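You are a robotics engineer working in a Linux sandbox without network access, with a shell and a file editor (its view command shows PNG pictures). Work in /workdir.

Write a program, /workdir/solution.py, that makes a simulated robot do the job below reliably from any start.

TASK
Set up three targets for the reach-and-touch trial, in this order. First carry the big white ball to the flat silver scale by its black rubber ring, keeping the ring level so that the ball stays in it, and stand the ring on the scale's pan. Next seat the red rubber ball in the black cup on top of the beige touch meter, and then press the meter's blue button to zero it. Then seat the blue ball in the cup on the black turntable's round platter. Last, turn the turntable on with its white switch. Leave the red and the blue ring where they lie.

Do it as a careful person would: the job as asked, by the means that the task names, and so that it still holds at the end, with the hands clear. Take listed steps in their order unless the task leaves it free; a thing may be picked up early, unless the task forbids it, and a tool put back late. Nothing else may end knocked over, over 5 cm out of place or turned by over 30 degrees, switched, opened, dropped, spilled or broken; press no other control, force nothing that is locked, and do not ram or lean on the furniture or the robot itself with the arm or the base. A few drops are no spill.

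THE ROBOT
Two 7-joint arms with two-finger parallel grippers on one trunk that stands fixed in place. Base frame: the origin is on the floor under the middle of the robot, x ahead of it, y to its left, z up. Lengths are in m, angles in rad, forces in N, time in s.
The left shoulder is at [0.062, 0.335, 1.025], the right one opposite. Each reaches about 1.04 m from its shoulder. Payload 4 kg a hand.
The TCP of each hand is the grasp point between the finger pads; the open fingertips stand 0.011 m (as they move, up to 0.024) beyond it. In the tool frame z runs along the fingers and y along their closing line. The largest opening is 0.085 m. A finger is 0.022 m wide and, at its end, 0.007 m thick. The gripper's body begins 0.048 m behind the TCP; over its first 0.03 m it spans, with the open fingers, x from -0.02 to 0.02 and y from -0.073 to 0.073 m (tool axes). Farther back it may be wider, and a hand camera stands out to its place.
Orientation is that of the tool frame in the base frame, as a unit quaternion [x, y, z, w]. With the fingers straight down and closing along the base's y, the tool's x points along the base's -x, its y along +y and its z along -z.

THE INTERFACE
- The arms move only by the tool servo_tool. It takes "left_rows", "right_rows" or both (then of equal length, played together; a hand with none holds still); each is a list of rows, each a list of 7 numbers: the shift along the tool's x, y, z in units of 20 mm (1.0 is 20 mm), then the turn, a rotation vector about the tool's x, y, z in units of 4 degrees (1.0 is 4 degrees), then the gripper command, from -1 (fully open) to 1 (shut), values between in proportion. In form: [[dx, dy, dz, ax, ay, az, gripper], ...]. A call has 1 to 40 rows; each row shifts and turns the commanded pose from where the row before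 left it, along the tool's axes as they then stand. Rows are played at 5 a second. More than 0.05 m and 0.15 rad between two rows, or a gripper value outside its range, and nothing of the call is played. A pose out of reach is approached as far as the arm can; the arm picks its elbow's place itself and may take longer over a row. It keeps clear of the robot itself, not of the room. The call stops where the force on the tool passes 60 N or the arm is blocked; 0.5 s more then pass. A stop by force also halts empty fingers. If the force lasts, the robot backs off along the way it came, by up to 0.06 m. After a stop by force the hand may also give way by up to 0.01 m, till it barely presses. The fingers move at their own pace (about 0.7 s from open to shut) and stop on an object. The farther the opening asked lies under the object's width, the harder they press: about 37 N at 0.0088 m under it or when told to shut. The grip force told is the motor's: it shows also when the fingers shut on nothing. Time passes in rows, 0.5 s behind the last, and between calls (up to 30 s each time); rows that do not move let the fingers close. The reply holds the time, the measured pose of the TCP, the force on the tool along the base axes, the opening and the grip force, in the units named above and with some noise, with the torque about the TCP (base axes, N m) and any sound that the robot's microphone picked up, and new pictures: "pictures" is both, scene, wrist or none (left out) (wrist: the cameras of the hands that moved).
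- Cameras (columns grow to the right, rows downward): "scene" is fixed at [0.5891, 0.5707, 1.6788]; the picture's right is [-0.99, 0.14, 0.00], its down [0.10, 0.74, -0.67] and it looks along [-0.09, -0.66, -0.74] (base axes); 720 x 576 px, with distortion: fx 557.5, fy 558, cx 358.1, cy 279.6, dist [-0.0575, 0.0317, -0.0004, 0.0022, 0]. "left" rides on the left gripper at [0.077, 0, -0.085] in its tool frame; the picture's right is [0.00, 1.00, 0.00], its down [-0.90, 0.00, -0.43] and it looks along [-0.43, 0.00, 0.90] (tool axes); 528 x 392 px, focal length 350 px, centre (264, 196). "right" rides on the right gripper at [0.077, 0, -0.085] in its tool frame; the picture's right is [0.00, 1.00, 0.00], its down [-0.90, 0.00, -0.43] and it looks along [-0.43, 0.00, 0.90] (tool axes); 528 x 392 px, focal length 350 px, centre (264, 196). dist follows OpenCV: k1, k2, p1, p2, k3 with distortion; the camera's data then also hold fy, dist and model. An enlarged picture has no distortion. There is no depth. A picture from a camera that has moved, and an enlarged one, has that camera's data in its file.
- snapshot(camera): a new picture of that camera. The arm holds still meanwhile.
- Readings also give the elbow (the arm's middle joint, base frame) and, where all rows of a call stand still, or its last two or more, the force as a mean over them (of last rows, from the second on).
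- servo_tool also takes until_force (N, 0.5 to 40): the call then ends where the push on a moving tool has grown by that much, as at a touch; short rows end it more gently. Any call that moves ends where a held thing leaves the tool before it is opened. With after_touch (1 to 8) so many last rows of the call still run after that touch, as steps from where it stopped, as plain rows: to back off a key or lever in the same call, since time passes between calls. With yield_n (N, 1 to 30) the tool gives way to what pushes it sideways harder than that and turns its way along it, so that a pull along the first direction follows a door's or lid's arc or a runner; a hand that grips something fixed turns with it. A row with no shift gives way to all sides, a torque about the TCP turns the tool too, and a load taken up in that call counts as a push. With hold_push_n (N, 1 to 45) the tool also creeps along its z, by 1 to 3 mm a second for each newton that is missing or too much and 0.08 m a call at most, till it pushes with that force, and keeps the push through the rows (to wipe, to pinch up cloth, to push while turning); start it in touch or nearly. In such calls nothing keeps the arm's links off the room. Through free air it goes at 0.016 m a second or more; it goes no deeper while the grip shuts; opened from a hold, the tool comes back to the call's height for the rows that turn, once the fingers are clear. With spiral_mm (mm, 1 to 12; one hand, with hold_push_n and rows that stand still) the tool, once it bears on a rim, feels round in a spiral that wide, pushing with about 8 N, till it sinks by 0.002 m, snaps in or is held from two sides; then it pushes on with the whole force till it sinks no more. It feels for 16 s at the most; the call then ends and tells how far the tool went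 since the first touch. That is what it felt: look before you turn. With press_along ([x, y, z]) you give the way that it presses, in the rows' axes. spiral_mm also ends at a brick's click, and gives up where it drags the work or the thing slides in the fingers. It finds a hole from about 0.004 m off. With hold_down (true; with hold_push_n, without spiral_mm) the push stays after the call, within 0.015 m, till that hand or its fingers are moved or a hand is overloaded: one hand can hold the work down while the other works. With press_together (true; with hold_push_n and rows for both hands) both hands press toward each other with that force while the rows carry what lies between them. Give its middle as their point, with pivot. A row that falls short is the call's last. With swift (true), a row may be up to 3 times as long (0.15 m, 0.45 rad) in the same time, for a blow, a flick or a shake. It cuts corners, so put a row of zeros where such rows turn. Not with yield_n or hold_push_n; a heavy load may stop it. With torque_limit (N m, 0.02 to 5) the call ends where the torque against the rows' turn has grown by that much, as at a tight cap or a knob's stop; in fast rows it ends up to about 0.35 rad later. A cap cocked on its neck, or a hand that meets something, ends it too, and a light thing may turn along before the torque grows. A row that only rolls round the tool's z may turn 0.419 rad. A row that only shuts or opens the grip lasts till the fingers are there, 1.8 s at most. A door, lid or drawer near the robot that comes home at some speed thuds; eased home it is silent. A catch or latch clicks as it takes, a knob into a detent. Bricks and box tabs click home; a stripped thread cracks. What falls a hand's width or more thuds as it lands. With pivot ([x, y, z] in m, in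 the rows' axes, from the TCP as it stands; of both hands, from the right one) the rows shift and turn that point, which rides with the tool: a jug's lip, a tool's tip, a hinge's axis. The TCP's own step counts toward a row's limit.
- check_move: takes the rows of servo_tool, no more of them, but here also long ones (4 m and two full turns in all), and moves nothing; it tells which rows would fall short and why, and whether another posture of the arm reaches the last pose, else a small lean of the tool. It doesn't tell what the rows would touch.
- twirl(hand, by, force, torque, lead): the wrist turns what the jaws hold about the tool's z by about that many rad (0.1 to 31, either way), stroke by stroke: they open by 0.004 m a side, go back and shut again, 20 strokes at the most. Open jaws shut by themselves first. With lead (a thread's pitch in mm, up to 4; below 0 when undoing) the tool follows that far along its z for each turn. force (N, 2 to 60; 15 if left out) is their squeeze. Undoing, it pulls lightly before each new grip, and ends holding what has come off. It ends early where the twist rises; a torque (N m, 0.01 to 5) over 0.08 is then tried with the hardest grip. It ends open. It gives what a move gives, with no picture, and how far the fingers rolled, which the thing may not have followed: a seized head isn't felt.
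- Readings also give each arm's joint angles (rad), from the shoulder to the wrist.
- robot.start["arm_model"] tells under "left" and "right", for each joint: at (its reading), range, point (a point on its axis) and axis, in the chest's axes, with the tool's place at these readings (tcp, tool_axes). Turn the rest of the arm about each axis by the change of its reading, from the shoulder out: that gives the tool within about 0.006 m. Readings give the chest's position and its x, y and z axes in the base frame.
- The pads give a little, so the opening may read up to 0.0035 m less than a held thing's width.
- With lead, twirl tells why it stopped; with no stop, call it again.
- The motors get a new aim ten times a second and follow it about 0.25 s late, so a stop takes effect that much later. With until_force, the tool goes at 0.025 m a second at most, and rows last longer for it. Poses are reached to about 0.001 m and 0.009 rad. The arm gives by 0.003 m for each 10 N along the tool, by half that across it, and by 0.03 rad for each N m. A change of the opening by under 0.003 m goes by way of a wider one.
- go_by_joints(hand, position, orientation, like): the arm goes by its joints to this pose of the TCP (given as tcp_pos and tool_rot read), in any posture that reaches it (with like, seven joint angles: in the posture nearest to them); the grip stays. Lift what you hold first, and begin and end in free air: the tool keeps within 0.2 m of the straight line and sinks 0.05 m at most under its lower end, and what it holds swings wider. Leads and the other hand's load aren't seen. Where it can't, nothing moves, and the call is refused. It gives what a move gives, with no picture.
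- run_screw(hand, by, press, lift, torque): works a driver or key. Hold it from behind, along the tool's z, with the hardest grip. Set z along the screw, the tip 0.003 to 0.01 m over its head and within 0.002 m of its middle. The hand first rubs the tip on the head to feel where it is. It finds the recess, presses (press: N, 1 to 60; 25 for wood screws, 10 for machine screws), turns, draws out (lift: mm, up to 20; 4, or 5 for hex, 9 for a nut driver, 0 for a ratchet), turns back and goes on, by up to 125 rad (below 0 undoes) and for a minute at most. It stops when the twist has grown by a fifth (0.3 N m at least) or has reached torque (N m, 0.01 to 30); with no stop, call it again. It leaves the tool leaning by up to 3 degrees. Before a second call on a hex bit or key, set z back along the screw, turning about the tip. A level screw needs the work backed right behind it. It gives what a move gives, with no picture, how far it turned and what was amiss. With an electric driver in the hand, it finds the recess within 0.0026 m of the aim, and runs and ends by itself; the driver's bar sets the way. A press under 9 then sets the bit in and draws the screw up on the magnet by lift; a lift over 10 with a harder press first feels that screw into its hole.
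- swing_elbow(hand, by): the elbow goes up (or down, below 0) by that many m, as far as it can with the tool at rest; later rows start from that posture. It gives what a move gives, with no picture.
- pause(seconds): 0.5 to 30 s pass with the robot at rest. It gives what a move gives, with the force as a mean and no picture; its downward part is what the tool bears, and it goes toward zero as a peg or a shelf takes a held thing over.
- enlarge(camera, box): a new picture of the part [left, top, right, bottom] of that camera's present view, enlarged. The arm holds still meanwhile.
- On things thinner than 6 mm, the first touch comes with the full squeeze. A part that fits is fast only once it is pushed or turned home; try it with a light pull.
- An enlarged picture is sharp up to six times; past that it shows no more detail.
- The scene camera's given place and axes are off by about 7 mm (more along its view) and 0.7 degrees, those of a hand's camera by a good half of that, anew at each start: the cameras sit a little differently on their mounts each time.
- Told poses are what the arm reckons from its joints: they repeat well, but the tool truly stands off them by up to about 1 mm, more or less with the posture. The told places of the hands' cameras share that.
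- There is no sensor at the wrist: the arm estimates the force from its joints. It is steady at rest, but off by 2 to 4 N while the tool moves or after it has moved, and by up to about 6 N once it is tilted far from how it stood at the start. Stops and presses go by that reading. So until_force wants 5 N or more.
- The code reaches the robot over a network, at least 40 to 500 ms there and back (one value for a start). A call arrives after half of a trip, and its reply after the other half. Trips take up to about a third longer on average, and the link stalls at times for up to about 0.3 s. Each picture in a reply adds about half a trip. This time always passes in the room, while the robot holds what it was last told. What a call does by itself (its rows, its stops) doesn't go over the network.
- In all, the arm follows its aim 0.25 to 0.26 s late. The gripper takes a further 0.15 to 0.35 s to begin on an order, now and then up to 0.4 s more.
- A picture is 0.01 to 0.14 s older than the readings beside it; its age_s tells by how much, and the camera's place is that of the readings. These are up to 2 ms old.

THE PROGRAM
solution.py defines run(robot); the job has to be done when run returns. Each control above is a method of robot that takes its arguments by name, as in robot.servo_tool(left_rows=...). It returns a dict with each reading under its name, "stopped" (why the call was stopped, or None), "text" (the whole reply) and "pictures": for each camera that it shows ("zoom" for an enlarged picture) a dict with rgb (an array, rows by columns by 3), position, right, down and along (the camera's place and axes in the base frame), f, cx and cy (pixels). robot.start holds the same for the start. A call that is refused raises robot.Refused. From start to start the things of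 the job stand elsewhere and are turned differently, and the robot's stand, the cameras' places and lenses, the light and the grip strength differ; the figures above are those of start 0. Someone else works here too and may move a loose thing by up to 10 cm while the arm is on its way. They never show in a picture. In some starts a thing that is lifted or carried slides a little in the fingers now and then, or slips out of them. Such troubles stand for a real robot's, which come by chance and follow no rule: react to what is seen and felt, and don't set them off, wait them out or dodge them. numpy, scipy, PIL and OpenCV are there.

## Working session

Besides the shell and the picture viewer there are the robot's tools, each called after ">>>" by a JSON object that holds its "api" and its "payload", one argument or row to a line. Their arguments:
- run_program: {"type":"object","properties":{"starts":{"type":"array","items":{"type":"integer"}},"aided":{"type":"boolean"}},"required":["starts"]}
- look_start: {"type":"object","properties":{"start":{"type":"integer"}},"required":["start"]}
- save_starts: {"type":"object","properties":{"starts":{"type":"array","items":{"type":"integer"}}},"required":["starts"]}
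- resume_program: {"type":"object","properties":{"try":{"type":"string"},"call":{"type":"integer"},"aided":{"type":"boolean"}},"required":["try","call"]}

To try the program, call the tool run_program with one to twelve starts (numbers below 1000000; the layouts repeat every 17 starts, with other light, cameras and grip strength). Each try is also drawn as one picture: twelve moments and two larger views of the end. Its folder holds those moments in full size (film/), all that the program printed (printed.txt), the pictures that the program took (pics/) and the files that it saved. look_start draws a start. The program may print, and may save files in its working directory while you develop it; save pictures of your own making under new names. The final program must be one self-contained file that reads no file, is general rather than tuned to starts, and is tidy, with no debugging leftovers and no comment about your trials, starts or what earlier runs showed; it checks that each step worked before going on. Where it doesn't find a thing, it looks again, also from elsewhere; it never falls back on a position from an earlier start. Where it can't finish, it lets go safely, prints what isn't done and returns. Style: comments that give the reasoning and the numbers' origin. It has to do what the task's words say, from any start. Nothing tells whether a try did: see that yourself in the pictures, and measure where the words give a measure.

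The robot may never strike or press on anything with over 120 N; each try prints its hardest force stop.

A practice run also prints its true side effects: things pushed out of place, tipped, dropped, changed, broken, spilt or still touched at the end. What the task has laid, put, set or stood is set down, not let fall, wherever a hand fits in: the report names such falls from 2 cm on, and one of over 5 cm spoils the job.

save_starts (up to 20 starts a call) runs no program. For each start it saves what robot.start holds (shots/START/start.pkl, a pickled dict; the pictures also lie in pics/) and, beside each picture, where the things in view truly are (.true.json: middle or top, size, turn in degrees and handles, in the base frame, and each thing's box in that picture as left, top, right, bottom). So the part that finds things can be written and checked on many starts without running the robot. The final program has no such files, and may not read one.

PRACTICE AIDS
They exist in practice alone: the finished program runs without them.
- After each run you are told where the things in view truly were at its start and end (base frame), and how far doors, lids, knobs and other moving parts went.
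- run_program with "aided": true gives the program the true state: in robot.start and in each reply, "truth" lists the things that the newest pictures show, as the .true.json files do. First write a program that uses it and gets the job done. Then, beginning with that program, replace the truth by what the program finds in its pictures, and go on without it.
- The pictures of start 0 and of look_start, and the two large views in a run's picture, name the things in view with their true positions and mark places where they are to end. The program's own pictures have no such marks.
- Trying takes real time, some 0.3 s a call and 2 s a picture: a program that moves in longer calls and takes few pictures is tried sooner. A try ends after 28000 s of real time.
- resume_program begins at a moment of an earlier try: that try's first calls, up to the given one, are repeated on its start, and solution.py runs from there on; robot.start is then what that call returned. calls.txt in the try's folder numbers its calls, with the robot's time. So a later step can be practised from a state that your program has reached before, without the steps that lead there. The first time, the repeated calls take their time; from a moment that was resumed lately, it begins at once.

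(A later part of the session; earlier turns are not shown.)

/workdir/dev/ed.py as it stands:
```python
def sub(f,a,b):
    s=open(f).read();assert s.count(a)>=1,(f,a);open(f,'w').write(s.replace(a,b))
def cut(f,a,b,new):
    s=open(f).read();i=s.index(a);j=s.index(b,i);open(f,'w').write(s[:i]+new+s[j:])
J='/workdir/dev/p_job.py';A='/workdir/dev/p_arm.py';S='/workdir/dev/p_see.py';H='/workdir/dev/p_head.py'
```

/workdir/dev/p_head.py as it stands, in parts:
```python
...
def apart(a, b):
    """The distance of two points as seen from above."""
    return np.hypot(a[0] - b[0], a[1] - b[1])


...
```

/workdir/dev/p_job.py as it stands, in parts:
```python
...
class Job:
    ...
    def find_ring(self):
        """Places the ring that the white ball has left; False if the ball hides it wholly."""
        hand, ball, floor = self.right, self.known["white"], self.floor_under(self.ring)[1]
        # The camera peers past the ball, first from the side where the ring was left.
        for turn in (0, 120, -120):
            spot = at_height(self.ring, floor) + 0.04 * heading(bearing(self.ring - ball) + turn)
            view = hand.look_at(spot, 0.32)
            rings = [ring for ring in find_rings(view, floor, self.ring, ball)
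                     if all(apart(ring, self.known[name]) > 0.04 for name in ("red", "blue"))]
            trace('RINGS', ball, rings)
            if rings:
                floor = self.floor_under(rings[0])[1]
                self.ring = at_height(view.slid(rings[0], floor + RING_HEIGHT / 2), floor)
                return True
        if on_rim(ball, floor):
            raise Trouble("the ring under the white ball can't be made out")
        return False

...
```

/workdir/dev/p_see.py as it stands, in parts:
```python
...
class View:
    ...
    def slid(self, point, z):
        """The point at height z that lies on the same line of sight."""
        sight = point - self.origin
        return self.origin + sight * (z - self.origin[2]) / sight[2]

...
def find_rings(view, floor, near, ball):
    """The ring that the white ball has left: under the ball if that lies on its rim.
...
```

>>> {"api": "run_program", "payload": {
  "starts": [167,168,170,172,173,174,175,176],
  "aided": true
}}

```text
start 167: the program ran to its end; ended at 760 s after 310 calls; force stops 0; side effects: white ball on the floor; rubber ball ring was let fall 4 cm into its place; picture: runs/063_start167/film.png
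truly, at the start (base frame, m): rubber ball ring middle [0.66, -0.27, 0.857], turned -90.0 degrees; bench scale pan top [0.438, -0.056, 0.868], turned -90.0 degrees; red ball middle [0.47, -0.23, 0.88], turned -90.0 degrees; touch meter seat top [0.71, -0.02, 0.917], turned -90.0 degrees; zero button middle [0.579, -0.065, 0.909], slid to -0.0 (shut 0.0, open 0.004); blue ball middle [0.43, 0.23, 0.878], turned -90.0 degrees; turntable cup top [0.725, 0.195, 0.914], turned -90.0 degrees; turntable switch middle [0.572, 0.32, 0.905], turned to -25.0 degrees (shut -25.0, open 25.0); speed dial middle [0.578, 0.17, 0.91], turned to -50.0 degrees (shut -50.0, open 50.0); rubber ball ring middle [0.43, 0.23, 0.857], turned -90.0 degrees; touch meter switch middle [0.583, 0.028, 0.91], turned to 25.0 degrees (shut -25.0, open 25.0); bench scale tare button middle [0.334, -0.111, 0.869], slid to -0.0 (shut 0.0, open 0.002); bench scale middle [0.42, -0.056, 0.859], turned -90.0 degrees; rubber ball ring middle [0.47, -0.23, 0.857], turned -90.0 degrees; turntable platter middle [0.725, 0.232, 0.906], turned to 0.0 degrees (shut 0.0, open 360.0); touch probe middle [0.41, 0.453, 0.86], turned -90.0 degrees
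truly, at the end (base frame, m): rubber ball ring middle [0.453, -0.072, 0.875], turned -99.0 degrees; bench scale pan top [0.438, -0.056, 0.868], turned -90.0 degrees; red ball middle [0.47, -0.23, 0.88], turned -90.0 degrees; touch meter seat top [0.71, -0.02, 0.917], turned -90.0 degrees; zero button middle [0.579, -0.065, 0.909], slid to -0.0 (shut 0.0, open 0.004); blue ball middle [0.429, 0.231, 0.878], turned -90.0 degrees; turntable cup top [0.725, 0.195, 0.914], turned -90.0 degrees; turntable switch middle [0.572, 0.32, 0.905], turned to -25.0 degrees (shut -25.0, open 25.0); turntable platter middle [0.725, 0.232, 0.906], turned to 0.0 degrees (shut 0.0, open 360.0); touch meter cup middle [0.71, -0.02, 0.92], slid to 0.0 (shut -0.001, open 0.006); speed dial middle [0.578, 0.17, 0.91], turned to -50.0 degrees (shut -50.0, open 50.0); lens cap middle [0.87, 0.055, 0.902], turned -88.0 degrees; lens cap middle [0.9, 0.12, 0.895], turned -98.0 degrees; touch meter switch middle [0.583, 0.028, 0.91], turned to 25.0 degrees (shut -25.0, open 25.0); camera lens middle [0.9, 0.12, 0.874], turned -98.0 degrees; camera lens middle [0.87, 0.055, 0.877], turned -88.0 degrees
truly, parts that move: zero button slides from 0 (shut) to 4 (open) mm: -0 at the start, -0 to -0 on the way, -0 at the end; turntable switch turns from -25 (shut) to 25 (open) degrees: -25 at the start, -25 to -25 on the way, -25 at the end; speed dial turns from -50 (shut) to 50 (open) degrees: -50 at the start, -50 to -50 on the way, -50 at the end; touch meter switch turns from -25 (shut) to 25 (open) degrees: 25 at the start, 25 to 25 on the way, 25 at the end; bench scale tare button slides from 0 (shut) to 2 (open) mm: -0 at the start, -0 to -0 on the way, -0 at the end; turntable platter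 turns from 0 (shut) to 360 (open) degrees: 0 at the start, 0 to 0 on the way, 0 at the end; touch meter cup slides from -1 (shut) to 6 (open) mm: 0 at the start, 0 to 0 on the way, 0 at the end; reset button slides from 0 (shut) to 4 (open) mm: -0 at the start, -0 to -0 on the way, -0 at the end
Trying to stand the white ball's ring on the scale: practice drop
Trying to stand the white ball's ring on the scale: not found anywhere: white
Trying to stand the white ball's ring on the scale: not found anywhere: white
Trying to stand the white ball's ring on the scale: not found anywhere: white
Trying to stand the white ball's ring on the scale: not found anywhere: white
Trying to stand the white ball's ring on the scale: not found anywhere: white
Trying to stand the white ball's ring on the scale: not found anywhere: white
Trying to stand the white ball's ring on the scale: not found anywhere: white
Not done: stand the white ball's ring on the scale; seat the red ball on the meter; zero the meter; seat the blue ball on the turntable; switch the turntable on

start 168: the program ran to its end; ended at 395 s after 170 calls; force stops 0; side effects: rubber ball ring was let fall 5 cm into its place; picture: runs/063_start168/film.png
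truly, at the start (base frame, m): rubber ball ring middle [0.66, -0.32, 0.857], turned -90.0 degrees; bench scale pan top [0.438, -0.116, 0.868], turned -90.0 degrees; red ball middle [0.47, -0.28, 0.88], turned -90.0 degrees; touch meter seat top [0.71, -0.07, 0.917], turned -90.0 degrees; zero button middle [0.579, -0.115, 0.909], slid to -0.0 (shut 0.0, open 0.004); blue ball middle [0.43, 0.18, 0.878], turned -90.0 degrees; turntable cup top [0.725, 0.145, 0.914], turned -90.0 degrees; turntable switch middle [0.572, 0.27, 0.905], turned to -25.0 degrees (shut -25.0, open 25.0); bench scale tare button middle [0.334, -0.171, 0.869], slid to -0.0 (shut 0.0, open 0.002); bench scale middle [0.42, -0.116, 0.859], turned -90.0 degrees; rubber ball ring middle [0.47, -0.28, 0.857], turned -90.0 degrees; touch meter switch middle [0.583, -0.022, 0.91], turned to 25.0 degrees (shut -25.0, open 25.0); rubber ball ring middle [0.43, 0.18, 0.857], turned -90.0 degrees; white ball middle [0.66, -0.32, 0.902], turned -90.0 degrees; speed dial middle [0.578, 0.12, 0.91], turned to -50.0 degrees (shut -50.0, open 50.0); touch meter cup middle [0.71, -0.07, 0.92], slid to 0.0 (shut -0.001, open 0.006)
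truly, at the end (base frame, m): rubber ball ring middle [0.442, -0.114, 0.875], turned -105.0 degrees; red ball middle [0.47, -0.28, 0.88], turned -90.0 degrees; touch meter seat top [0.71, -0.07, 0.917], turned -90.0 degrees; zero button middle [0.579, -0.115, 0.909], slid to -0.0 (shut 0.0, open 0.004); blue ball middle [0.429, 0.181, 0.878], turned -90.0 degrees; turntable cup top [0.725, 0.145, 0.914], turned -90.0 degrees; turntable switch middle [0.572, 0.27, 0.905], turned to -25.0 degrees (shut -25.0, open 25.0); white ball middle [0.442, -0.114, 0.92], turned -89.0 degrees; bench scale middle [0.42, -0.116, 0.859], turned -90.0 degrees; bench scale tare button middle [0.334, -0.171, 0.869], slid to -0.0 (shut 0.0, open 0.002); rubber ball ring middle [0.47, -0.28, 0.857], turned -90.0 degrees; touch meter switch middle [0.583, -0.022, 0.91], turned to 25.0 degrees (shut -25.0, open 25.0); speed dial middle [0.578, 0.12, 0.91], turned to -50.0 degrees (shut -50.0, open 50.0); rubber ball ring middle [0.43, 0.18, 0.857], turned -90.0 degrees; touch meter cup middle [0.71, -0.07, 0.92], slid to 0.0 (shut -0.001, open 0.006); turntable platter middle [0.725, 0.182, 0.906], turned to 0.0 degrees (shut 0.0, open 360.0)
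truly, parts that move: zero button slides from 0 (shut) to 4 (open) mm: -0 at the start, -0 to -0 on the way, -0 at the end; turntable switch turns from -25 (shut) to 25 (open) degrees: -25 at the start, -25 to -25 on the way, -25 at the end; bench scale tare button slides from 0 (shut) to 2 (open) mm: -0 at the start, -0 to -0 on the way, -0 at the end; touch meter switch turns from -25 (shut) to 25 (open) degrees: 25 at the start, 25 to 25 on the way, 25 at the end; speed dial turns from -50 (shut) to 50 (open) degrees: -50 at the start, -50 to -50 on the way, -50 at the end; touch meter cup slides from -1 (shut) to 6 (open) mm: 0 at the start, 0 to 0 on the way, 0 at the end; turntable platter turns from 0 (shut) to 360 (open) degrees: 0 at the start, 0 to 0 on the way, 0 at the end; reset button slides from 0 (shut) to 4 (open) mm: -0 at the start, -0 to -0 on the way, -0 at the end
Trying to stand the white ball's ring on the scale: practice drop

start 170: the program ran to its end; ended at 346 s after 170 calls; force stops 0; side effects: none; picture: runs/063_start170/film.png
truly, at the start (base frame, m): rubber ball ring middle [0.76, -0.32, 0.857], turned -90.0 degrees; bench scale pan top [0.538, -0.103, 0.868], turned -90.0 degrees; red ball middle [0.57, -0.28, 0.88], turned -90.0 degrees; touch meter seat top [0.81, -0.07, 0.917], turned -90.0 degrees; zero button middle [0.679, -0.115, 0.909], slid to -0.0 (shut 0.0, open 0.004); blue ball middle [0.53, 0.18, 0.878], turned -90.0 degrees; turntable cup top [0.825, 0.145, 0.914], turned -90.0 degrees; turntable switch middle [0.672, 0.27, 0.905], turned to -25.0 degrees (shut -25.0, open 25.0); rubber ball ring middle [0.53, 0.18, 0.857], turned -90.0 degrees; speed dial middle [0.678, 0.12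, 0.91], turned to -50.0 degrees (shut -50.0, open 50.0); touch meter switch middle [0.683, -0.022, 0.91], turned to 25.0 degrees (shut -25.0, open 25.0); bench scale middle [0.52, -0.103, 0.859], turned -90.0 degrees; touch probe middle [0.51, 0.406, 0.86], turned -90.0 degrees; bench scale tare button middle [0.434, -0.158, 0.869], slid to -0.0 (shut 0.0, open 0.002)
truly, at the end (base frame, m): rubber ball ring middle [0.54, -0.1, 0.875], turned -76.0 degrees; red ball middle [0.57, -0.281, 0.88], turned -90.0 degrees; touch meter seat top [0.81, -0.07, 0.917], turned -90.0 degrees; zero button middle [0.679, -0.115, 0.909], slid to -0.0 (shut 0.0, open 0.004); blue ball middle [0.529, 0.18, 0.878], turned -90.0 degrees; turntable cup top [0.825, 0.145, 0.914], turned -90.0 degrees; turntable switch middle [0.672, 0.27, 0.905], turned to -25.0 degrees (shut -25.0, open 25.0); white ball middle [0.54, -0.1, 0.92], turned -20.0 degrees; bench scale middle [0.52, -0.103, 0.859], turned -90.0 degrees; bench scale tare button middle [0.434, -0.158, 0.869], slid to -0.0 (shut 0.0, open 0.002); rubber ball ring middle [0.57, -0.28, 0.857], turned -90.0 degrees; touch meter switch middle [0.683, -0.022, 0.91], turned to 25.0 degrees (shut -25.0, open 25.0); speed dial middle [0.678, 0.12, 0.91], turned to -50.0 degrees (shut -50.0, open 50.0); rubber ball ring middle [0.53, 0.18, 0.857], turned -90.0 degrees; touch meter cup middle [0.81, -0.07, 0.92], slid to 0.0 (shut -0.001, open 0.006); turntable platter middle [0.825, 0.182, 0.906], turned to 0.0 degrees (shut 0.0, open 360.0)
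truly, parts that move: zero button slides from 0 (shut) to 4 (open) mm: -0 at the start, -0 to -0 on the way, -0 at the end; turntable switch turns from -25 (shut) to 25 (open) degrees: -25 at the start, -25 to -25 on the way, -25 at the end; speed dial turns from -50 (shut) to 50 (open) degrees: -50 at the start, -50 to -50 on the way, -50 at the end; touch meter switch turns from -25 (shut) to 25 (open) degrees: 25 at the start, 25 to 25 on the way, 25 at the end; bench scale tare button slides from 0 (shut) to 2 (open) mm: -0 at the start, -0 to -0 on the way, -0 at the end; turntable platter turns from 0 (shut) to 360 (open) degrees: 0 at the start, 0 to 0 on the way, 0 at the end; touch meter cup slides from -1 (shut) to 6 (open) mm: 0 at the start, 0 to 0 on the way, 0 at the end; reset button slides from 0 (shut) to 4 (open) mm: -0 at the start, -0 to -0 on the way, -0 at the end
Trying to stand the white ball's ring on the scale: practice drop

start 172: the program ran to its end; ended at 516 s after 265 calls; force stops 0; side effects: ball ring was dropped, not set down; rubber ball ring was let fall 5 cm into its place; picture: runs/063_start172/film.png
truly, at the start (base frame, m): rubber ball ring middle [0.66, -0.37, 0.857], turned -90.0 degrees; bench scale pan top [0.438, -0.075, 0.868], turned -90.0 degrees; red ball middle [0.47, -0.33, 0.88], turned -90.0 degrees; touch meter seat top [0.71, -0.12, 0.917], turned -90.0 degrees; zero button middle [0.579, -0.165, 0.909], slid to -0.0 (shut 0.0, open 0.004); blue ball middle [0.43, 0.13, 0.878], turned -90.0 degrees; turntable cup top [0.725, 0.095, 0.914], turned -90.0 degrees; turntable switch middle [0.572, 0.22, 0.905], turned to -25.0 degrees (shut -25.0, open 25.0); speed dial middle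 [0.578, 0.07, 0.91], turned to -50.0 degrees (shut -50.0, open 50.0); rubber ball ring middle [0.43, 0.13, 0.857], turned -90.0 degrees; touch meter switch middle [0.583, -0.072, 0.91], turned to 25.0 degrees (shut -25.0, open 25.0); bench scale middle [0.42, -0.075, 0.859], turned -90.0 degrees; turntable platter middle [0.725, 0.132, 0.906], turned to 0.0 degrees (shut 0.0, open 360.0); roll timer switch middle [0.673, 0.405, 0.9], turned to -25.0 degrees (shut -25.0, open 25.0); touch probe middle [0.41, 0.434, 0.86], turned -90.0 degrees; touch meter cup middle [0.71, -0.12, 0.92], slid to 0.0 (shut -0.001, open 0.006)
truly, at the end (base frame, m): rubber ball ring middle [0.509, -0.197, 0.866], turned -62.0 degrees; bench scale pan top [0.438, -0.075, 0.868], turned -90.0 degrees; red ball middle [0.47, -0.33, 0.88], turned -90.0 degrees; touch meter seat top [0.71, -0.12, 0.917], turned -90.0 degrees; zero button middle [0.579, -0.165, 0.909], slid to -0.0 (shut 0.0, open 0.004); blue ball middle [0.429, 0.132, 0.878], turned -90.0 degrees; turntable cup top [0.725, 0.095, 0.914], turned -90.0 degrees; turntable switch middle [0.572, 0.22, 0.905], turned to -25.0 degrees (shut -25.0, open 25.0); white ball middle [0.503, -0.034, 0.918], turned 116.0 degrees; speed dial middle [0.578, 0.07, 0.91], turned to -50.0 degrees (shut -50.0, open 50.0); touch meter switch middle [0.583, -0.072, 0.91], turned to 25.0 degrees (shut -25.0, open 25.0); bench scale middle [0.42, -0.075, 0.859], turned -90.0 degrees; rubber ball ring middle [0.43, 0.13, 0.857], turned -90.0 degrees; bench scale tare button middle [0.334, -0.13, 0.869], slid to -0.0 (shut 0.0, open 0.002); touch probe middle [0.41, 0.434, 0.86], turned -90.0 degrees; touch meter cup middle [0.71, -0.12, 0.92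], slid to 0.0 (shut -0.001, open 0.006)
truly, parts that move: zero button slides from 0 (shut) to 4 (open) mm: -0 at the start, -0 to -0 on the way, -0 at the end; turntable switch turns from -25 (shut) to 25 (open) degrees: -25 at the start, -25 to -25 on the way, -25 at the end; speed dial turns from -50 (shut) to 50 (open) degrees: -50 at the start, -50 to -50 on the way, -50 at the end; touch meter switch turns from -25 (shut) to 25 (open) degrees: 25 at the start, 25 to 25 on the way, 25 at the end; turntable platter turns from 0 (shut) to 360 (open) degrees: 0 at the start, 0 to 0 on the way, 0 at the end; roll timer switch turns from -25 (shut) to 25 (open) degrees: -25 at the start, -25 to -25 on the way, -25 at the end; touch meter cup slides from -1 (shut) to 6 (open) mm: 0 at the start, 0 to 0 on the way, 0 at the end; reset button slides from 0 (shut) to 4 (open) mm: -0 at the start, -0 to -0 on the way, -0 at the end
Trying to stand the white ball's ring on the scale: practice drop
Trying to stand the white ball's ring on the scale: the right hand was stopped: stopped in row 10 (right hand): the force on the tool changed by as much as was asked; the commanded pose now lies on th
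Trying to stand the white ball's ring on the scale: the right hand was stopped: stopped in row 10 (right hand): the force on the tool changed by as much as was asked; the commanded pose now lies on th
Trying to stand the white ball's ring on the scale: the fingers get no hold on the ring
Trying to stand the white ball's ring on the scale: the white ball or its ring has fallen on a device
Trying to stand the white ball's ring on the scale: there is no room for the right hand
Trying to stand the white ball's ring on the scale: there is no room for the right hand
Trying to stand the white ball's ring on the scale: there is no room for the right hand
Not done: stand the white ball's ring on the scale; seat the red ball on the meter; zero the meter; seat the blue ball on the turntable; switch the turntable on

start 173: the program ran to its end; ended at 345 s after 156 calls; force stops 0; side effects: none; picture: runs/063_start173/film.png
truly, at the start (base frame, m): rubber ball ring middle [0.66, -0.27, 0.857], turned -90.0 degrees; bench scale pan top [0.438, 0.014, 0.868], turned -90.0 degrees; red ball middle [0.47, -0.23, 0.88], turned -90.0 degrees; touch meter seat top [0.71, -0.02, 0.917], turned -90.0 degrees; zero button middle [0.579, -0.065, 0.909], slid to -0.0 (shut 0.0, open 0.004); blue ball middle [0.43, 0.23, 0.878], turned -90.0 degrees; turntable cup top [0.725, 0.195, 0.914], turned -90.0 degrees; turntable switch middle [0.572, 0.32, 0.905], turned to -25.0 degrees (shut -25.0, open 25.0); bench scale tare button middle [0.334, -0.041, 0.869], slid to -0.0 (shut 0.0, open 0.002); rubber ball ring middle [0.43, 0.23, 0.857], turned -90.0 degrees; speed dial middle [0.578, 0.17, 0.91], turned to -50.0 degrees (shut -50.0, open 50.0); rubber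 ball ring middle [0.47, -0.23, 0.857], turned -90.0 degrees; bench scale middle [0.42, 0.014, 0.859], turned -90.0 degrees; touch meter switch middle [0.583, 0.028, 0.91], turned to 25.0 degrees (shut -25.0, open 25.0)
truly, at the end (base frame, m): rubber ball ring middle [0.438, 0.013, 0.875], turned -86.0 degrees; red ball middle [0.47, -0.23, 0.88], turned -90.0 degrees; touch meter seat top [0.71, -0.02, 0.917], turned -90.0 degrees; zero button middle [0.579, -0.065, 0.909], slid to -0.0 (shut 0.0, open 0.004); blue ball middle [0.43, 0.231, 0.878], turned -90.0 degrees; turntable cup top [0.725, 0.195, 0.914], turned -90.0 degrees; turntable switch middle [0.572, 0.32, 0.905], turned to -25.0 degrees (shut -25.0, open 25.0); white ball middle [0.438, 0.013, 0.92], turned -68.0 degrees; bench scale middle [0.42, 0.014, 0.859], turned -90.0 degrees; touch meter switch middle [0.583, 0.028, 0.91], turned to 25.0 degrees (shut -25.0, open 25.0); bench scale tare button middle [0.334, -0.041, 0.869], slid to -0.0 (shut 0.0, open 0.002); rubber ball ring middle [0.47, -0.23, 0.857], turned -90.0 degrees; speed dial middle [0.578, 0.17, 0.91], turned to -50.0 degrees (shut -50.0, open 50.0); rubber ball ring middle [0.43, 0.23, 0.857], turned -90.0 degrees; touch meter cup middle [0.71, -0.02, 0.92], slid to 0.0 (shut -0.001, open 0.006); turntable platter middle [0.725, 0.232, 0.906], turned to 0.0 degrees (shut 0.0, open 360.0)
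truly, parts that move: zero button slides from 0 (shut) to 4 (open) mm: -0 at the start, -0 to -0 on the way, -0 at the end; turntable switch turns from -25 (shut) to 25 (open) degrees: -25 at the start, -25 to -25 on the way, -25 at the end; bench scale tare button slides from 0 (shut) to 2 (open) mm: -0 at the start, -0 to -0 on the way, -0 at the end; speed dial turns from -50 (shut) to 50 (open) degrees: -50 at the start, -50 to -50 on the way, -50 at the end; touch meter switch turns from -25 (shut) to 25 (open) degrees: 25 at the start, 25 to 25 on the way, 25 at the end; turntable platter turns from 0 (shut) to 360 (open) degrees: 0 at the start, 0 to 0 on the way, 0 at the end; touch meter cup slides from -1 (shut) to 6 (open) mm: 0 at the start, 0 to 0 on the way, 0 at the end; reset button slides from 0 (shut) to 4 (open) mm: -0 at the start, -0 to -0 on the way, -0 at the end
Trying to stand the white ball's ring on the scale: practice drop

start 174: the program ran to its end; ended at 228 s after 119 calls; force stops 0; side effects: none; picture: runs/063_start174/film.png
truly, at the start (base frame, m): rubber ball ring middle [0.71, -0.32, 0.857], turned -90.0 degrees; bench scale pan top [0.488, -0.14, 0.868], turned -90.0 degrees; red ball middle [0.52, -0.28, 0.88], turned -90.0 degrees; touch meter seat top [0.76, -0.07, 0.917], turned -90.0 degrees; zero button middle [0.629, -0.115, 0.909], slid to -0.0 (shut 0.0, open 0.004); blue ball middle [0.48, 0.18, 0.878], turned -90.0 degrees; turntable cup top [0.775, 0.145, 0.914], turned -90.0 degrees; turntable switch middle [0.622, 0.27, 0.905], turned to -25.0 degrees (shut -25.0, open 25.0); rubber ball ring middle [0.48, 0.18, 0.857], turned -90.0 degrees; speed dial middle [0.628, 0.12,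 0.91], turned to -50.0 degrees (shut -50.0, open 50.0); touch meter switch middle [0.633, -0.022, 0.91], turned to 25.0 degrees (shut -25.0, open 25.0); touch probe middle [0.46, 0.369, 0.86], turned -90.0 degrees; bench scale middle [0.47, -0.14, 0.859], turned -90.0 degrees; turntable platter middle [0.775, 0.182, 0.906], turned to 0.0 degrees (shut 0.0, open 360.0); bench scale tare button middle [0.384, -0.195, 0.869], slid to -0.0 (shut 0.0, open 0.002)
truly, at the end (base frame, m): rubber ball ring middle [0.49, -0.139, 0.875], turned -128.0 degrees; red ball middle [0.52, -0.28, 0.88], turned -90.0 degrees; touch meter seat top [0.76, -0.07, 0.917], turned -90.0 degrees; zero button middle [0.629, -0.115, 0.909], slid to -0.0 (shut 0.0, open 0.004); blue ball middle [0.48, 0.18, 0.878], turned -90.0 degrees; turntable cup top [0.775, 0.145, 0.914], turned -90.0 degrees; turntable switch middle [0.622, 0.27, 0.905], turned to -25.0 degrees (shut -25.0, open 25.0); white ball middle [0.49, -0.139, 0.92], turned -127.0 degrees; bench scale middle [0.47, -0.14, 0.859], turned -90.0 degrees; bench scale tare button middle [0.384, -0.195, 0.869], slid to -0.0 (shut 0.0, open 0.002); rubber ball ring middle [0.52, -0.28, 0.857], turned -90.0 degrees; touch meter switch middle [0.633, -0.022, 0.91], turned to 25.0 degrees (shut -25.0, open 25.0); speed dial middle [0.628, 0.12, 0.91], turned to -50.0 degrees (shut -50.0, open 50.0); rubber ball ring middle [0.48, 0.18, 0.857], turned -90.0 degrees; touch meter cup middle [0.76, -0.07, 0.92], slid to 0.0 (shut -0.001, open 0.006); turntable platter middle [0.775, 0.182, 0.906], turned to 0.0 degrees (shut 0.0, open 360.0)
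truly, parts that move: zero button slides from 0 (shut) to 4 (open) mm: -0 at the start, -0 to -0 on the way, -0 at the end; turntable switch turns from -25 (shut) to 25 (open) degrees: -25 at the start, -25 to -25 on the way, -25 at the end; speed dial turns from -50 (shut) to 50 (open) degrees: -50 at the start, -50 to -50 on the way, -50 at the end; touch meter switch turns from -25 (shut) to 25 (open) degrees: 25 at the start, 25 to 25 on the way, 25 at the end; turntable platter turns from 0 (shut) to 360 (open) degrees: 0 at the start, 0 to 0 on the way, 0 at the end; bench scale tare button slides from 0 (shut) to 2 (open) mm: -0 at the start, -0 to -0 on the way, -0 at the end; touch meter cup slides from -1 (shut) to 6 (open) mm: 0 at the start, 0 to 0 on the way, 0 at the end; roll timer switch turns from -25 (shut) to 25 (open) degrees: -25 at the start, -25 to -25 on the way, -25 at the end
Trying to stand the white ball's ring on the scale: practice drop

start 175: the program ran to its end; ended at 196 s after 104 calls; force stops 0; side effects: ball ring was dropped, not set down; rubber ball ring was let fall 8 cm into its place; picture: runs/063_start175/film.png
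truly, at the start (base frame, m): rubber ball ring middle [0.66, -0.27, 0.857], turned -90.0 degrees; bench scale pan top [0.438, 0.086, 0.868], turned -90.0 degrees; red ball middle [0.47, -0.23, 0.88], turned -90.0 degrees; touch meter seat top [0.71, -0.02, 0.917], turned -90.0 degrees; zero button middle [0.579, -0.065, 0.909], slid to -0.0 (shut 0.0, open 0.004); blue ball middle [0.43, 0.23, 0.878], turned -90.0 degrees; turntable cup top [0.725, 0.195, 0.914], turned -90.0 degrees; turntable switch middle [0.572, 0.32, 0.905], turned to -25.0 degrees (shut -25.0, open 25.0); speed dial middle [0.578, 0.17, 0.91], turned to -50.0 degrees (shut -50.0, open 50.0); rubber ball ring middle [0.43, 0.23, 0.857], turned -90.0 degrees; bench scale middle [0.42, 0.086, 0.859], turned -90.0 degrees; bench scale tare button middle [0.334, 0.031, 0.869], slid to -0.0 (shut 0.0, open 0.002); touch meter switch middle [0.583, 0.028, 0.91], turned to 25.0 degrees (shut -25.0, open 25.0); turntable platter middle [0.725, 0.232, 0.906], turned to 0.0 degrees (shut 0.0, open 360.0); rubber ball ring middle [0.47, -0.23, 0.857], turned -90.0 degrees; touch meter cup middle [0.71, -0.02, 0.92], slid to 0.0 (shut -0.001, open 0.006)
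truly, at the end (base frame, m): rubber ball ring middle [0.576, -0.152, 0.857], turned -91.0 degrees; bench scale pan top [0.438, 0.086, 0.868], turned -90.0 degrees; red ball middle [0.47, -0.23, 0.88], turned -90.0 degrees; touch meter seat top [0.71, -0.02, 0.917], turned -90.0 degrees; zero button middle [0.579, -0.065, 0.909], slid to -0.0 (shut 0.0, open 0.004); blue ball middle [0.43, 0.23, 0.878], turned -90.0 degrees; turntable cup top [0.725, 0.195, 0.914], turned -90.0 degrees; turntable switch middle [0.572, 0.32, 0.905], turned to -25.0 degrees (shut -25.0, open 25.0); touch meter cup middle [0.71, -0.02, 0.92], slid to 0.0 (shut -0.001, open 0.006); touch meter switch middle [0.583, 0.028, 0.91], turned to 25.0 degrees (shut -25.0, open 25.0); lens cap middle [0.87, 0.055, 0.902], turned -88.0 degrees; white ball middle [0.576, -0.152, 0.902], turned -76.0 degrees; camera lens middle [0.87, 0.055, 0.877], turned -88.0 degrees; speed dial middle [0.578, 0.17, 0.91], turned to -50.0 degrees (shut -50.0, open 50.0); lens cap middle [0.9, 0.12, 0.895], turned -98.0 degrees; turntable platter middle [0.725, 0.232, 0.906], turned to 0.0 degrees (shut 0.0, open 360.0)
truly, parts that move: zero button slides from 0 (shut) to 4 (open) mm: -0 at the start, -0 to 2.4 on the way, -0 at the end; turntable switch turns from -25 (shut) to 25 (open) degrees: -25 at the start, -25 to -25 on the way, -25 at the end; speed dial turns from -50 (shut) to 50 (open) degrees: -50 at the start, -50 to -50 on the way, -50 at the end; bench scale tare button slides from 0 (shut) to 2 (open) mm: -0 at the start, -0 to -0 on the way, -0 at the end; touch meter switch turns from -25 (shut) to 25 (open) degrees: 25 at the start, 25 to 25 on the way, 25 at the end; turntable platter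 turns from 0 (shut) to 360 (open) degrees: 0 at the start, 0 to 0 on the way, 0 at the end; touch meter cup slides from -1 (shut) to 6 (open) mm: 0 at the start, 0 to 0 on the way, 0 at the end
Trying to stand the white ball's ring on the scale: practice drop
Freeing the right hand: the right hand was stopped: stopped in row 3 (right hand): the held thing left the tool; the commanded pose is now the measured one
Trying to stand the white ball's ring on the scale: the white ball or its ring has fallen on a device
Trying to stand the white ball's ring on the scale: the white ball or its ring has fallen on a device
Trying to stand the white ball's ring on the scale: the white ball or its ring has fallen on a device
Trying to stand the white ball's ring on the scale: the white ball or its ring has fallen on a device
Trying to stand the white ball's ring on the scale: the white ball or its ring has fallen on a device
Trying to stand the white ball's ring on the scale: the white ball or its ring has fallen on a device
Trying to stand the white ball's ring on the scale: the white ball or its ring has fallen on a device
Not done: stand the white ball's ring on the scale; seat the red ball on the meter; zero the meter; seat the blue ball on the turntable; switch the turntable on

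start 176: the program ran to its end; ended at 234 s after 118 calls; force stops 0; side effects: none; picture: runs/063_start176/film.png
truly, at the start (base frame, m): rubber ball ring middle [0.76, -0.27, 0.857], turned -90.0 degrees; bench scale pan top [0.538, 0.022, 0.868], turned -90.0 degrees; red ball middle [0.57, -0.23, 0.88], turned -90.0 degrees; touch meter seat top [0.81, -0.02, 0.917], turned -90.0 degrees; zero button middle [0.679, -0.065, 0.909], slid to -0.0 (shut 0.0, open 0.004); blue ball middle [0.53, 0.23, 0.878], turned -90.0 degrees; turntable cup top [0.825, 0.195, 0.914], turned -90.0 degrees; turntable switch middle [0.672, 0.32, 0.905], turned to -25.0 degrees (shut -25.0, open 25.0); bench scale tare button middle [0.434, -0.033, 0.869], slid to -0.0 (shut 0.0, open 0.002); rubber ball ring middle [0.57, -0.23, 0.857], turned -90.0 degrees; bench scale middle [0.52, 0.022, 0.859], turned -90.0 degrees; touch meter switch middle [0.683, 0.028, 0.91], turned to 25.0 degrees (shut -25.0, open 25.0); rubber ball ring middle [0.53, 0.23, 0.857], turned -90.0 degrees; white ball middle [0.76, -0.27, 0.902], turned -90.0 degrees; speed dial middle [0.678, 0.17, 0.91], turned to -50.0 degrees (shut -50.0, open 50.0); touch meter cup middle [0.81, -0.02, 0.92], slid to 0.0 (shut -0.001, open 0.006)
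truly, at the end (base frame, m): rubber ball ring middle [0.539, 0.024, 0.875], turned -121.0 degrees; red ball middle [0.57, -0.23, 0.88], turned -90.0 degrees; touch meter seat top [0.81, -0.02, 0.917], turned -90.0 degrees; zero button middle [0.679, -0.065, 0.909], slid to -0.0 (shut 0.0, open 0.004); blue ball middle [0.53, 0.23, 0.878], turned -90.0 degrees; turntable cup top [0.825, 0.195, 0.914], turned -90.0 degrees; turntable switch middle [0.672, 0.32, 0.905], turned to -25.0 degrees (shut -25.0, open 25.0); white ball middle [0.539, 0.024, 0.92], turned -111.0 degrees; bench scale middle [0.52, 0.022, 0.859], turned -90.0 degrees; bench scale tare button middle [0.434, -0.033, 0.869], slid to -0.0 (shut 0.0, open 0.002); touch meter switch middle [0.683, 0.028, 0.91], turned to 25.0 degrees (shut -25.0, open 25.0); speed dial middle [0.678, 0.17, 0.91], turned to -50.0 degrees (shut -50.0, open 50.0); rubber ball ring middle [0.53, 0.23, 0.857], turned -90.0 degrees; rubber ball ring middle [0.57, -0.23, 0.857], turned -90.0 degrees; touch meter cup middle [0.81, -0.02, 0.92], slid to 0.0 (shut -0.001, open 0.006); turntable platter middle [0.825, 0.232, 0.906], turned to 0.0 degrees (shut 0.0, open 360.0)
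truly, parts that move: zero button slides from 0 (shut) to 4 (open) mm: -0 at the start, -0 to -0 on the way, -0 at the end; turntable switch turns from -25 (shut) to 25 (open) degrees: -25 at the start, -25 to -25 on the way, -25 at the end; bench scale tare button slides from 0 (shut) to 2 (open) mm: -0 at the start, -0 to -0 on the way, -0 at the end; touch meter switch turns from -25 (shut) to 25 (open) degrees: 25 at the start, 25 to 25 on the way, 25 at the end; speed dial turns from -50 (shut) to 50 (open) degrees: -50 at the start, -50 to -50 on the way, -50 at the end; touch meter cup slides from -1 (shut) to 6 (open) mm: 0 at the start, 0 to 0 on the way, 0 at the end; turntable platter turns from 0 (shut) to 360 (open) degrees: 0 at the start, 0 to 0 on the way, 0 at the end; reset button slides from 0 (shut) to 4 (open) mm: -0 at the start, -0 to -0 on the way, -0 at the end
Trying to stand the white ball's ring on the scale: practice drop
```

```bash
cd /workdir; ls runs | tail -9 | tr '\n' ' '; echo; for s in 168 175; do echo "== $s"; sed 's/ q\[.*//' runs/063_start$s/log.txt | grep -E "EXPDROP|RINGS|ROLL|DRAG|CARRY|DOWN|Trying|Freeing|ONPAN|RING |LEVEL|truth white" | cut -c1-150 | head -32; done
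```

```text
062_start173 063_start167 063_start168 063_start170 063_start172 063_start173 063_start174 063_start175 063_start176 
== 168
LEVEL 0.00019298925318766806
      truth white ball [ 0.66  -0.32   0.902] -> [ 0.659 -0.317  0.905]
RING 0.0123 [-0.0004  0.      0.0001] 0.0745 7.5
CARRY z 0.9397070107468124
      truth white ball [ 0.659 -0.316  0.905] -> [ 0.659 -0.316  0.978]
      truth white ball [ 0.659 -0.316  0.978] -> [ 0.445 -0.113  0.978]
EXPDROP white 1.0 [ 0.4378 -0.1364  0.9403] 75
      truth white ball [ 0.445 -0.113  0.978] -> [0.5   0.154 0.9  ]
      truth white ball [0.5   0.154 0.9  ] -> [0.5   0.158 0.9  ]
Trying to stand the white ball's ring on the scale: practice drop
RINGS [0.4996 0.1568 0.9   ] [array([ 0.4412, -0.119 ,  0.875 ])]
ROLL [0.4996 0.1568 0.9   ] [0.4853 0.0893 0.9   ] [ 0.4412 -0.119   0.868 ] 45
      truth white ball [0.5   0.158 0.9  ] -> [0.486 0.09  0.9  ]
RINGS [0.4845 0.0885 0.9   ] [array([ 0.4415, -0.1189,  0.875 ]), array([ 0.3874, -0.1252,  0.875 ])]
ROLL [0.4845 0.0885 0.9   ] [0.4705 0.0209 0.9   ] [ 0.4415 -0.1189  0.868 ] 45
      truth white ball [0.485 0.09  0.9  ] -> [0.471 0.022 0.9  ]
RINGS [0.47   0.0205 0.9   ] [array([ 0.4414, -0.1191,  0.875 ])]
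ROLL [0.47   0.0205 0.9   ] [ 0.4573 -0.0413  0.918 ] [ 0.4414 -0.1191  0.868 ] 45
      truth white ball [0.471 0.022 0.9  ] -> [ 0.458 -0.039  0.918]
RINGS [ 0.4567 -0.04    0.918 ] [array([ 0.4414, -0.1186,  0.875 ])]
ROLL [ 0.4563 -0.042   0.918 ] [ 0.4443 -0.1038  0.9256] [ 0.4414 -0.1186  0.868 ] 45
      truth white ball [ 0.458 -0.039  0.918] -> [ 0.446 -0.101  0.928]
      truth white ball [ 0.446 -0.101  0.928] -> [ 0.442 -0.119  0.92 ]
RINGS [ 0.4409 -0.1194  0.918 ] []
RINGS [ 0.4409 -0.1194  0.918 ] []
RINGS [ 0.4409 -0.1194  0.918 ] []
LEVEL 0.000992989253187691
      truth white ball [ 0.442 -0.119  0.92 ] -> [ 0.444 -0.115  0.923]
RING 0.0123 [-0.      0.0002 -0.0001] 0.074 6.4
CARRY z 0.9047070107468124
      truth white ball [ 0.444 -0.115  0.923] -> [ 0.443 -0.115  0.942]
      truth white ball [ 0.443 -0.115  0.942] -> [ 0.442 -0.11   0.943]
== 175
LEVEL -0.00020701074681228789
      truth white ball [ 0.66  -0.27   0.902] -> [ 0.66  -0.266  0.905]
RING 0.0123 [-0.0001  0.0001 -0.0002] 0.0748 18.2
CARRY z 0.9497070107468124
      truth white ball [ 0.66  -0.265  0.905] -> [ 0.661 -0.265  0.987]
      truth white ball [ 0.661 -0.265  0.987] -> [ 0.581 -0.138  0.987]
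EXPDROP white 0.36 [ 0.5807 -0.1617  0.949 ] 89
      truth white ball [ 0.581 -0.138  0.987] -> [ 0.577 -0.107  0.949]
Trying to stand the white ball's ring on the scale: practice drop
CARRY z 0.9504
      truth white ball [ 0.576 -0.107  0.949] -> [ 0.587 -0.145  0.91 ]
Freeing the right hand: the right hand was stopped: stopped in row 3 (right hand): the held thing left the tool; the commanded pose is now the measure
      truth white ball [ 0.587 -0.145  0.91 ] -> [ 0.58  -0.15   0.906]
      truth white ball [ 0.58  -0.15   0.906] -> [ 0.576 -0.152  0.902]
RINGS [ 0.576  -0.1509  0.9   ] []
RINGS [ 0.576  -0.1509  0.9   ] [array([0.7147, 0.0001, 0.857 ])]
Trying to stand the white ball's ring on the scale: the white ball or its ring has fallen on a device
RINGS [ 0.576  -0.1512  0.9   ] [array([ 0.7097, -0.0188,  0.923 ])]
Trying to stand the white ball's ring on the scale: the white ball or its ring has fallen on a device
RINGS [ 0.5761 -0.151   0.9   ] [array([ 0.7096, -0.019 ,  0.923 ])]
Trying to stand the white ball's ring on the scale: the white ball or its ring has fallen on a device
RINGS [ 0.5761 -0.151   0.9   ] [array([ 0.7097, -0.019 ,  0.923 ])]
Trying to stand the white ball's ring on the scale: the white ball or its ring has fallen on a device
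RINGS [ 0.5759 -0.1508  0.9   ] [array([ 0.7096, -0.0189,  0.923 ])]
Trying to stand the white ball's ring on the scale: the white ball or its ring has fallen on a device
RINGS [ 0.5761 -0.1512  0.9   ] [array([ 0.7096, -0.0192,  0.923 ])]
Trying to stand the white ball's ring on the scale: the white ball or its ring has fallen on a device
RINGS [ 0.576  -0.1512  0.9   ] [array([ 0.7095, -0.0189,  0.923 ])]
Trying to stand the white ball's ring on the scale: the white ball or its ring has fallen on a device
```

```bash
cd /workdir; sed 's/ q\[.*//' runs/063_start175/log.txt | awk '/EXPDROP/{f=1} f' | head -32 | cut -c1-140; ls runs/063_start175/pics | grep png | tail -22 | tr '\n' ' '
```

```text
EXPDROP white 0.36 [ 0.5807 -0.1617  0.949 ] 89
  43 servo r t107.8 p[0.5749, -0.1522, 0.9509] w0.0779 g2.7 F[1.9, -1.9, 2.5]
      truth white ball [ 0.581 -0.138  0.987] -> [ 0.577 -0.107  0.949]
  44 pause r t109.5 p[0.5747, -0.1519, 0.9504] w0.0788 g3.7 F[0.1, -1.5, 1.6]
     > heard: click
Trying to stand the white ball's ring on the scale: practice drop
CARRY z 0.9504
  45 servo r t110.7 p[0.5861, -0.1708, 0.95] w0.0773 g1.2 F[-0.3, 0.0, 1.8]
     > stopped in row 3 (right hand): the held thing left the tool; the commanded pose is now the measured one
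      truth white ball [ 0.576 -0.107  0.949] -> [ 0.587 -0.145  0.91 ]
Freeing the right hand: the right hand was stopped: stopped in row 3 (right hand): the held thing left the tool; the commanded pose is now t
  46 servo r t112.0 p[0.5852, -0.1693, 0.9492] w0.0853 g0.0 F[-0.3, 1.4, 1.0]
      truth white ball [ 0.587 -0.145  0.91 ] -> [ 0.58  -0.15   0.906]
  47 servo r t113.7 p[0.5841, -0.2103, 0.9698] w0.0853 g0.0 F[0.0, 1.2, -0.1]
      truth white ball [ 0.58  -0.15   0.906] -> [ 0.576 -0.152  0.902]
  48 servo r t115.4 p[0.5849, -0.2103, 1.0896] w0.0853 g0.0 F[-1.1, 1.1, -0.2]
  49 go_by l t121.0 p[0.55, 0.4499, 1.1502] w0.0853 g0.0 F[-0.3, 1.1, -0.8]
  50 go_by r t127.1 p[0.5548, -0.1802, 1.0899] w0.0853 g0.4 F[-1.6, 1.0, -0.1]
  51 servo r t128.0 p[0.5542, -0.1812, 1.0722] w0.0853 g0.2 F[-0.9, 0.6, 0.2]
  52 snapshot right
  53 snapshot right
  54 servo r t130.0 p[0.5546, -0.1813, 1.0905] w0.0853 g0.1 F[-0.2, 0.8, 0.0]
  55 go_by r t131.4 p[0.5112, -0.1863, 1.0899] w0.0853 g0.1 F[-0.4, 0.3, 0.0]
  56 servo r t132.3 p[0.5109, -0.1856, 1.0602] w0.0853 g0.1 F[0.0, 1.0, 0.4]
  57 snapshot right
RINGS [ 0.576  -0.1509  0.9   ] []
  58 servo r t133.6 p[0.5114, -0.187, 1.0901] w0.0853 g0.1 F[-0.7, 1.6, -0.2]
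  59 go_by r t135.0 p[0.5801, -0.1772, 1.0891] w0.0853 g0.0 F[0.6, 0.9, -0.8]
  60 servo r t135.9 p[0.5799, -0.1767, 1.0614] w0.0853 g0.0 F[-1.5, 0.1, 1.2]
  61 snapshot right
RINGS [ 0.576  -0.1509  0.9   ] [array([0.7147, 0.0001, 0.857 ])]
Trying to stand the white ball's ring on the scale: the white ball or its ring has fallen on a device
069_right.png 070_right.png 074_right.png 079_right.png 083_right.png 084_right.png 088_right.png 091_right.png 092_right.png 096_right.png 099_right.png 100_right.png 104_right.png 107_right.png 108_right.png 112_right.png 115_right.png 116_right.png 120_right.png 123_right.png 124_right.png 128_right.png 
```

```bash
cd /workdir; cat > /tmp/e.py <<'EOF'
exec(open('/workdir/dev/ed.py').read())
sub(J, '''            rings = [ring for ring in find_rings(view, floor, self.ring, ball)
                     if all(apart(ring, self.known[name]) > 0.04 for name in ("red", "blue"))]
''', '''            # The other rings and the cups look much like it.
            others = [self.known["red"], self.known["blue"],
                      *(view.slid(self.known[name].cup, floor) for name in ("meter", "turntable"))]
            rings = [ring for ring in find_rings(view, floor, self.ring, ball)
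                     if all(apart(ring, other) > 0.04 for other in others)]
''')
EOF
python /tmp/e.py; sed 's/ q\[.*//' runs/063_start172/log.txt | awk '/EXPDROP/{f=1} f' | grep -E -A3 "EXPDROP|DRAG|Trying|Freeing" | grep -v "go_by\|snapshot\|^--" | cut -c1-140 | head -50;  grep -E "RINGS|ROLL" runs/063_start172/log.txt | cut -c1-140 | head -20
```

```text
EXPDROP white 0.72 [ 0.498  -0.1776  0.9507] 89
  43 servo r t109.8 p[0.4956, -0.1742, 0.9501] w0.0767 g0.0 F[-1.0, 0.9, 0.0]
      truth white ball [ 0.498 -0.154  0.989] -> [0.5   0.101 0.9  ]
  44 pause r t111.5 p[0.4956, -0.1742, 0.95] w0.0767 g0.2 F[-0.8, 0.8, 0.5]
Trying to stand the white ball's ring on the scale: practice drop
  45 servo r t112.6 p[0.4956, -0.1742, 0.95] w0.0848 g0.0 F[-1.3, 0.2, 0.7]
  46 servo r t114.3 p[0.4951, -0.2149, 0.9704] w0.0848 g0.0 F[-0.4, -1.2, -0.6]
  47 servo r t115.9 p[0.4949, -0.215, 1.0907] w0.0848 g0.0 F[-1.4, -0.8, 0.1]
DRAG [ 0.4917 -0.1614  0.868 ] [ 0.0378 -0.0466  0.    ] [-0.0003  0.0004  0.005 ]
  72 servo r t177.1 p[0.5312, -0.2065, 0.9009] w0.0 g12.5 F[1.3, 0.8, 4.5]
  73 servo r t178.2 p[0.5316, -0.2072, 0.9318] w0.0 g12.9 F[0.2, -0.5, 1.6]
  74 servo r t180.1 p[0.5321, -0.207, 1.0899] w0.0 g12.8 F[0.9, 1.0, 3.4]
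DRAG [ 0.5098 -0.1643  0.85  ] [ 0.0355 -0.0483  0.    ] [-0.      0.0005  0.0201]
  93 servo r t215.5 p[0.5318, -0.1923, 0.8979] w0.0 g16.1 F[-1.3, -2.9, 4.2]
     > stopped in row 10 (right hand): the force on the tool changed by as much as was asked; the commanded pose now lies on the row's line,
Trying to stand the white ball's ring on the scale: the right hand was stopped: stopped in row 10 (right hand): the force on the tool change
  94 servo r t217.2 p[0.5192, -0.1923, 0.9409] w0.0 g16.6 F[0.0, 0.6, 2.1]
  95 servo r t219.1 p[0.5184, -0.1928, 1.0906] w0.0 g16.1 F[0.4, -0.2, 4.4]
  96 servo r t220.9 p[0.5184, -0.1926, 1.0904] w0.0853 g0.0 F[-0.8, 0.7, 3.5]
DRAG [ 0.5065 -0.1753  0.85  ] [ 0.0373 -0.047   0.    ] [ 0.0002 -0.0006  0.0081]
  160 servo r t356.8 p[0.5333, -0.2054, 0.8886] w0.0 g14.5 F[0.7, -1.8, 6.0]
     > stopped in row 10 (right hand): the force on the tool changed by as much as was asked; the commanded pose now lies on the row's line,
Trying to stand the white ball's ring on the scale: the right hand was stopped: stopped in row 10 (right hand): the force on the tool change
  161 servo r t358.5 p[0.5185, -0.209, 0.9303] w0.0 g14.2 F[-1.2, -1.6, 2.0]
  162 servo r t360.4 p[0.5194, -0.2102, 1.0896] w0.0 g13.9 F[-0.5, -0.4, 2.7]
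  163 servo r t362.3 p[0.5198, -0.2102, 1.0898] w0.0848 g0.0 F[-1.2, 0.0, 4.9]
Trying to stand the white ball's ring on the scale: the fingers get no hold on the ring
  228 servo r t463.2 p[0.4809, -0.0288, 0.8848] w0.0853 g0.0 F[-0.6, -0.6, 1.9]
  229 servo r t464.9 p[0.4415, -0.0183, 0.9044] w0.0853 g0.0 F[-0.5, -1.1, 1.5]
  230 servo r t467.0 p[0.4415, -0.0192, 1.0903] w0.0853 g0.0 F[0.9, -1.7, 1.4]
Trying to stand the white ball's ring on the scale: the white ball or its ring has fallen on a device
  243 servo r t488.6 p[0.4666, -0.0832, 1.0902] w0.0853 g0.0 F[-0.3, 0.4, 3.1]
  245 servo r t490.8 p[0.4759, -0.0507, 1.0885] w0.0853 g0.0 F[-0.3, -1.2, 2.8]
Trying to stand the white ball's ring on the scale: there is no room for the right hand
  251 servo r t499.7 p[0.4753, -0.0497, 1.0878] w0.0853 g0.0 F[-1.4, -0.7, 3.1]
Trying to stand the white ball's ring on the scale: there is no room for the right hand
  257 servo r t506.3 p[0.4859, 0.0271, 1.0898] w0.0853 g0.1 F[0.2, -1.8, 2.3]
  259 servo r t508.8 p[0.4758, -0.0497, 1.0883] w0.0853 g0.1 F[1.2, -0.3, 3.6]
Trying to stand the white ball's ring on the scale: there is no room for the right hand
  265 servo r t515.8 p[0.4678, 0.0257, 1.091] w0.0853 g0.0 F[1.0, 1.0, 1.1]
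Not done: stand the white ball's ring on the scale; seat the red ball on the meter; zero the meter; seat the blue ball on the turntable; swi
RINGS [0.501  0.1082 0.9   ] [array([ 0.4912, -0.1583,  0.857 ])]
RINGS [0.501  0.1084 0.9   ] []
RINGS [0.501  0.1084 0.9   ] [array([ 0.5098, -0.1643,  0.857 ])]
RINGS [0.501  0.1083 0.9   ] [array([ 0.4919, -0.155 ,  0.857 ])]
ROLL [0.501  0.1073 0.9   ] [0.4994 0.0534 0.9   ] [ 0.4933 -0.1578  0.868 ] 45
RINGS [0.4991 0.0541 0.9   ] [array([ 0.4996, -0.1618,  0.875 ])]
ROLL [0.4991 0.0531 0.9   ] [ 0.4993 -0.0099  0.918 ] [ 0.4998 -0.1597  0.85  ] 45
RINGS [ 0.5001 -0.0087  0.918 ] [array([ 0.5131, -0.0449,  0.875 ]), array([ 0.5044, -0.1651,  0.875 ]), array([ 0.4597, -0.1466,  0.875 ])]
ROLL [ 0.5001 -0.0087  0.932 ] [ 0.5    -0.0297  0.9281] [ 0.5131 -0.0449  0.868 ] 45
RINGS [ 0.4997 -0.0221  0.918 ] [array([ 0.5082, -0.1699,  0.875 ])]
RINGS [ 0.4997 -0.0228  0.918 ] [array([ 0.5118, -0.0476,  0.857 ])]
ROLL [ 0.4997 -0.0228  0.9319] [ 0.4995 -0.0438  0.9273] [ 0.5119 -0.0573  0.868 ] 45
RINGS [ 0.4993 -0.0339  0.918 ] []
RINGS [ 0.4993 -0.0339  0.918 ] []
RINGS [ 0.4993 -0.0339  0.918 ] []
RINGS [ 0.5032 -0.0324  0.918 ] []
RINGS [ 0.5032 -0.0324  0.918 ] [array([0.568, 0.088, 0.875])]
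RINGS [ 0.5024 -0.0321  0.918 ] [array([0.5172, 0.0223, 0.903 ])]
RINGS [ 0.5031 -0.0323  0.918 ] [array([0.498 , 0.0081, 0.857 ])]
RINGS [ 0.5032 -0.0323  0.918 ] [array([0.4984, 0.0124, 0.857 ])]
```

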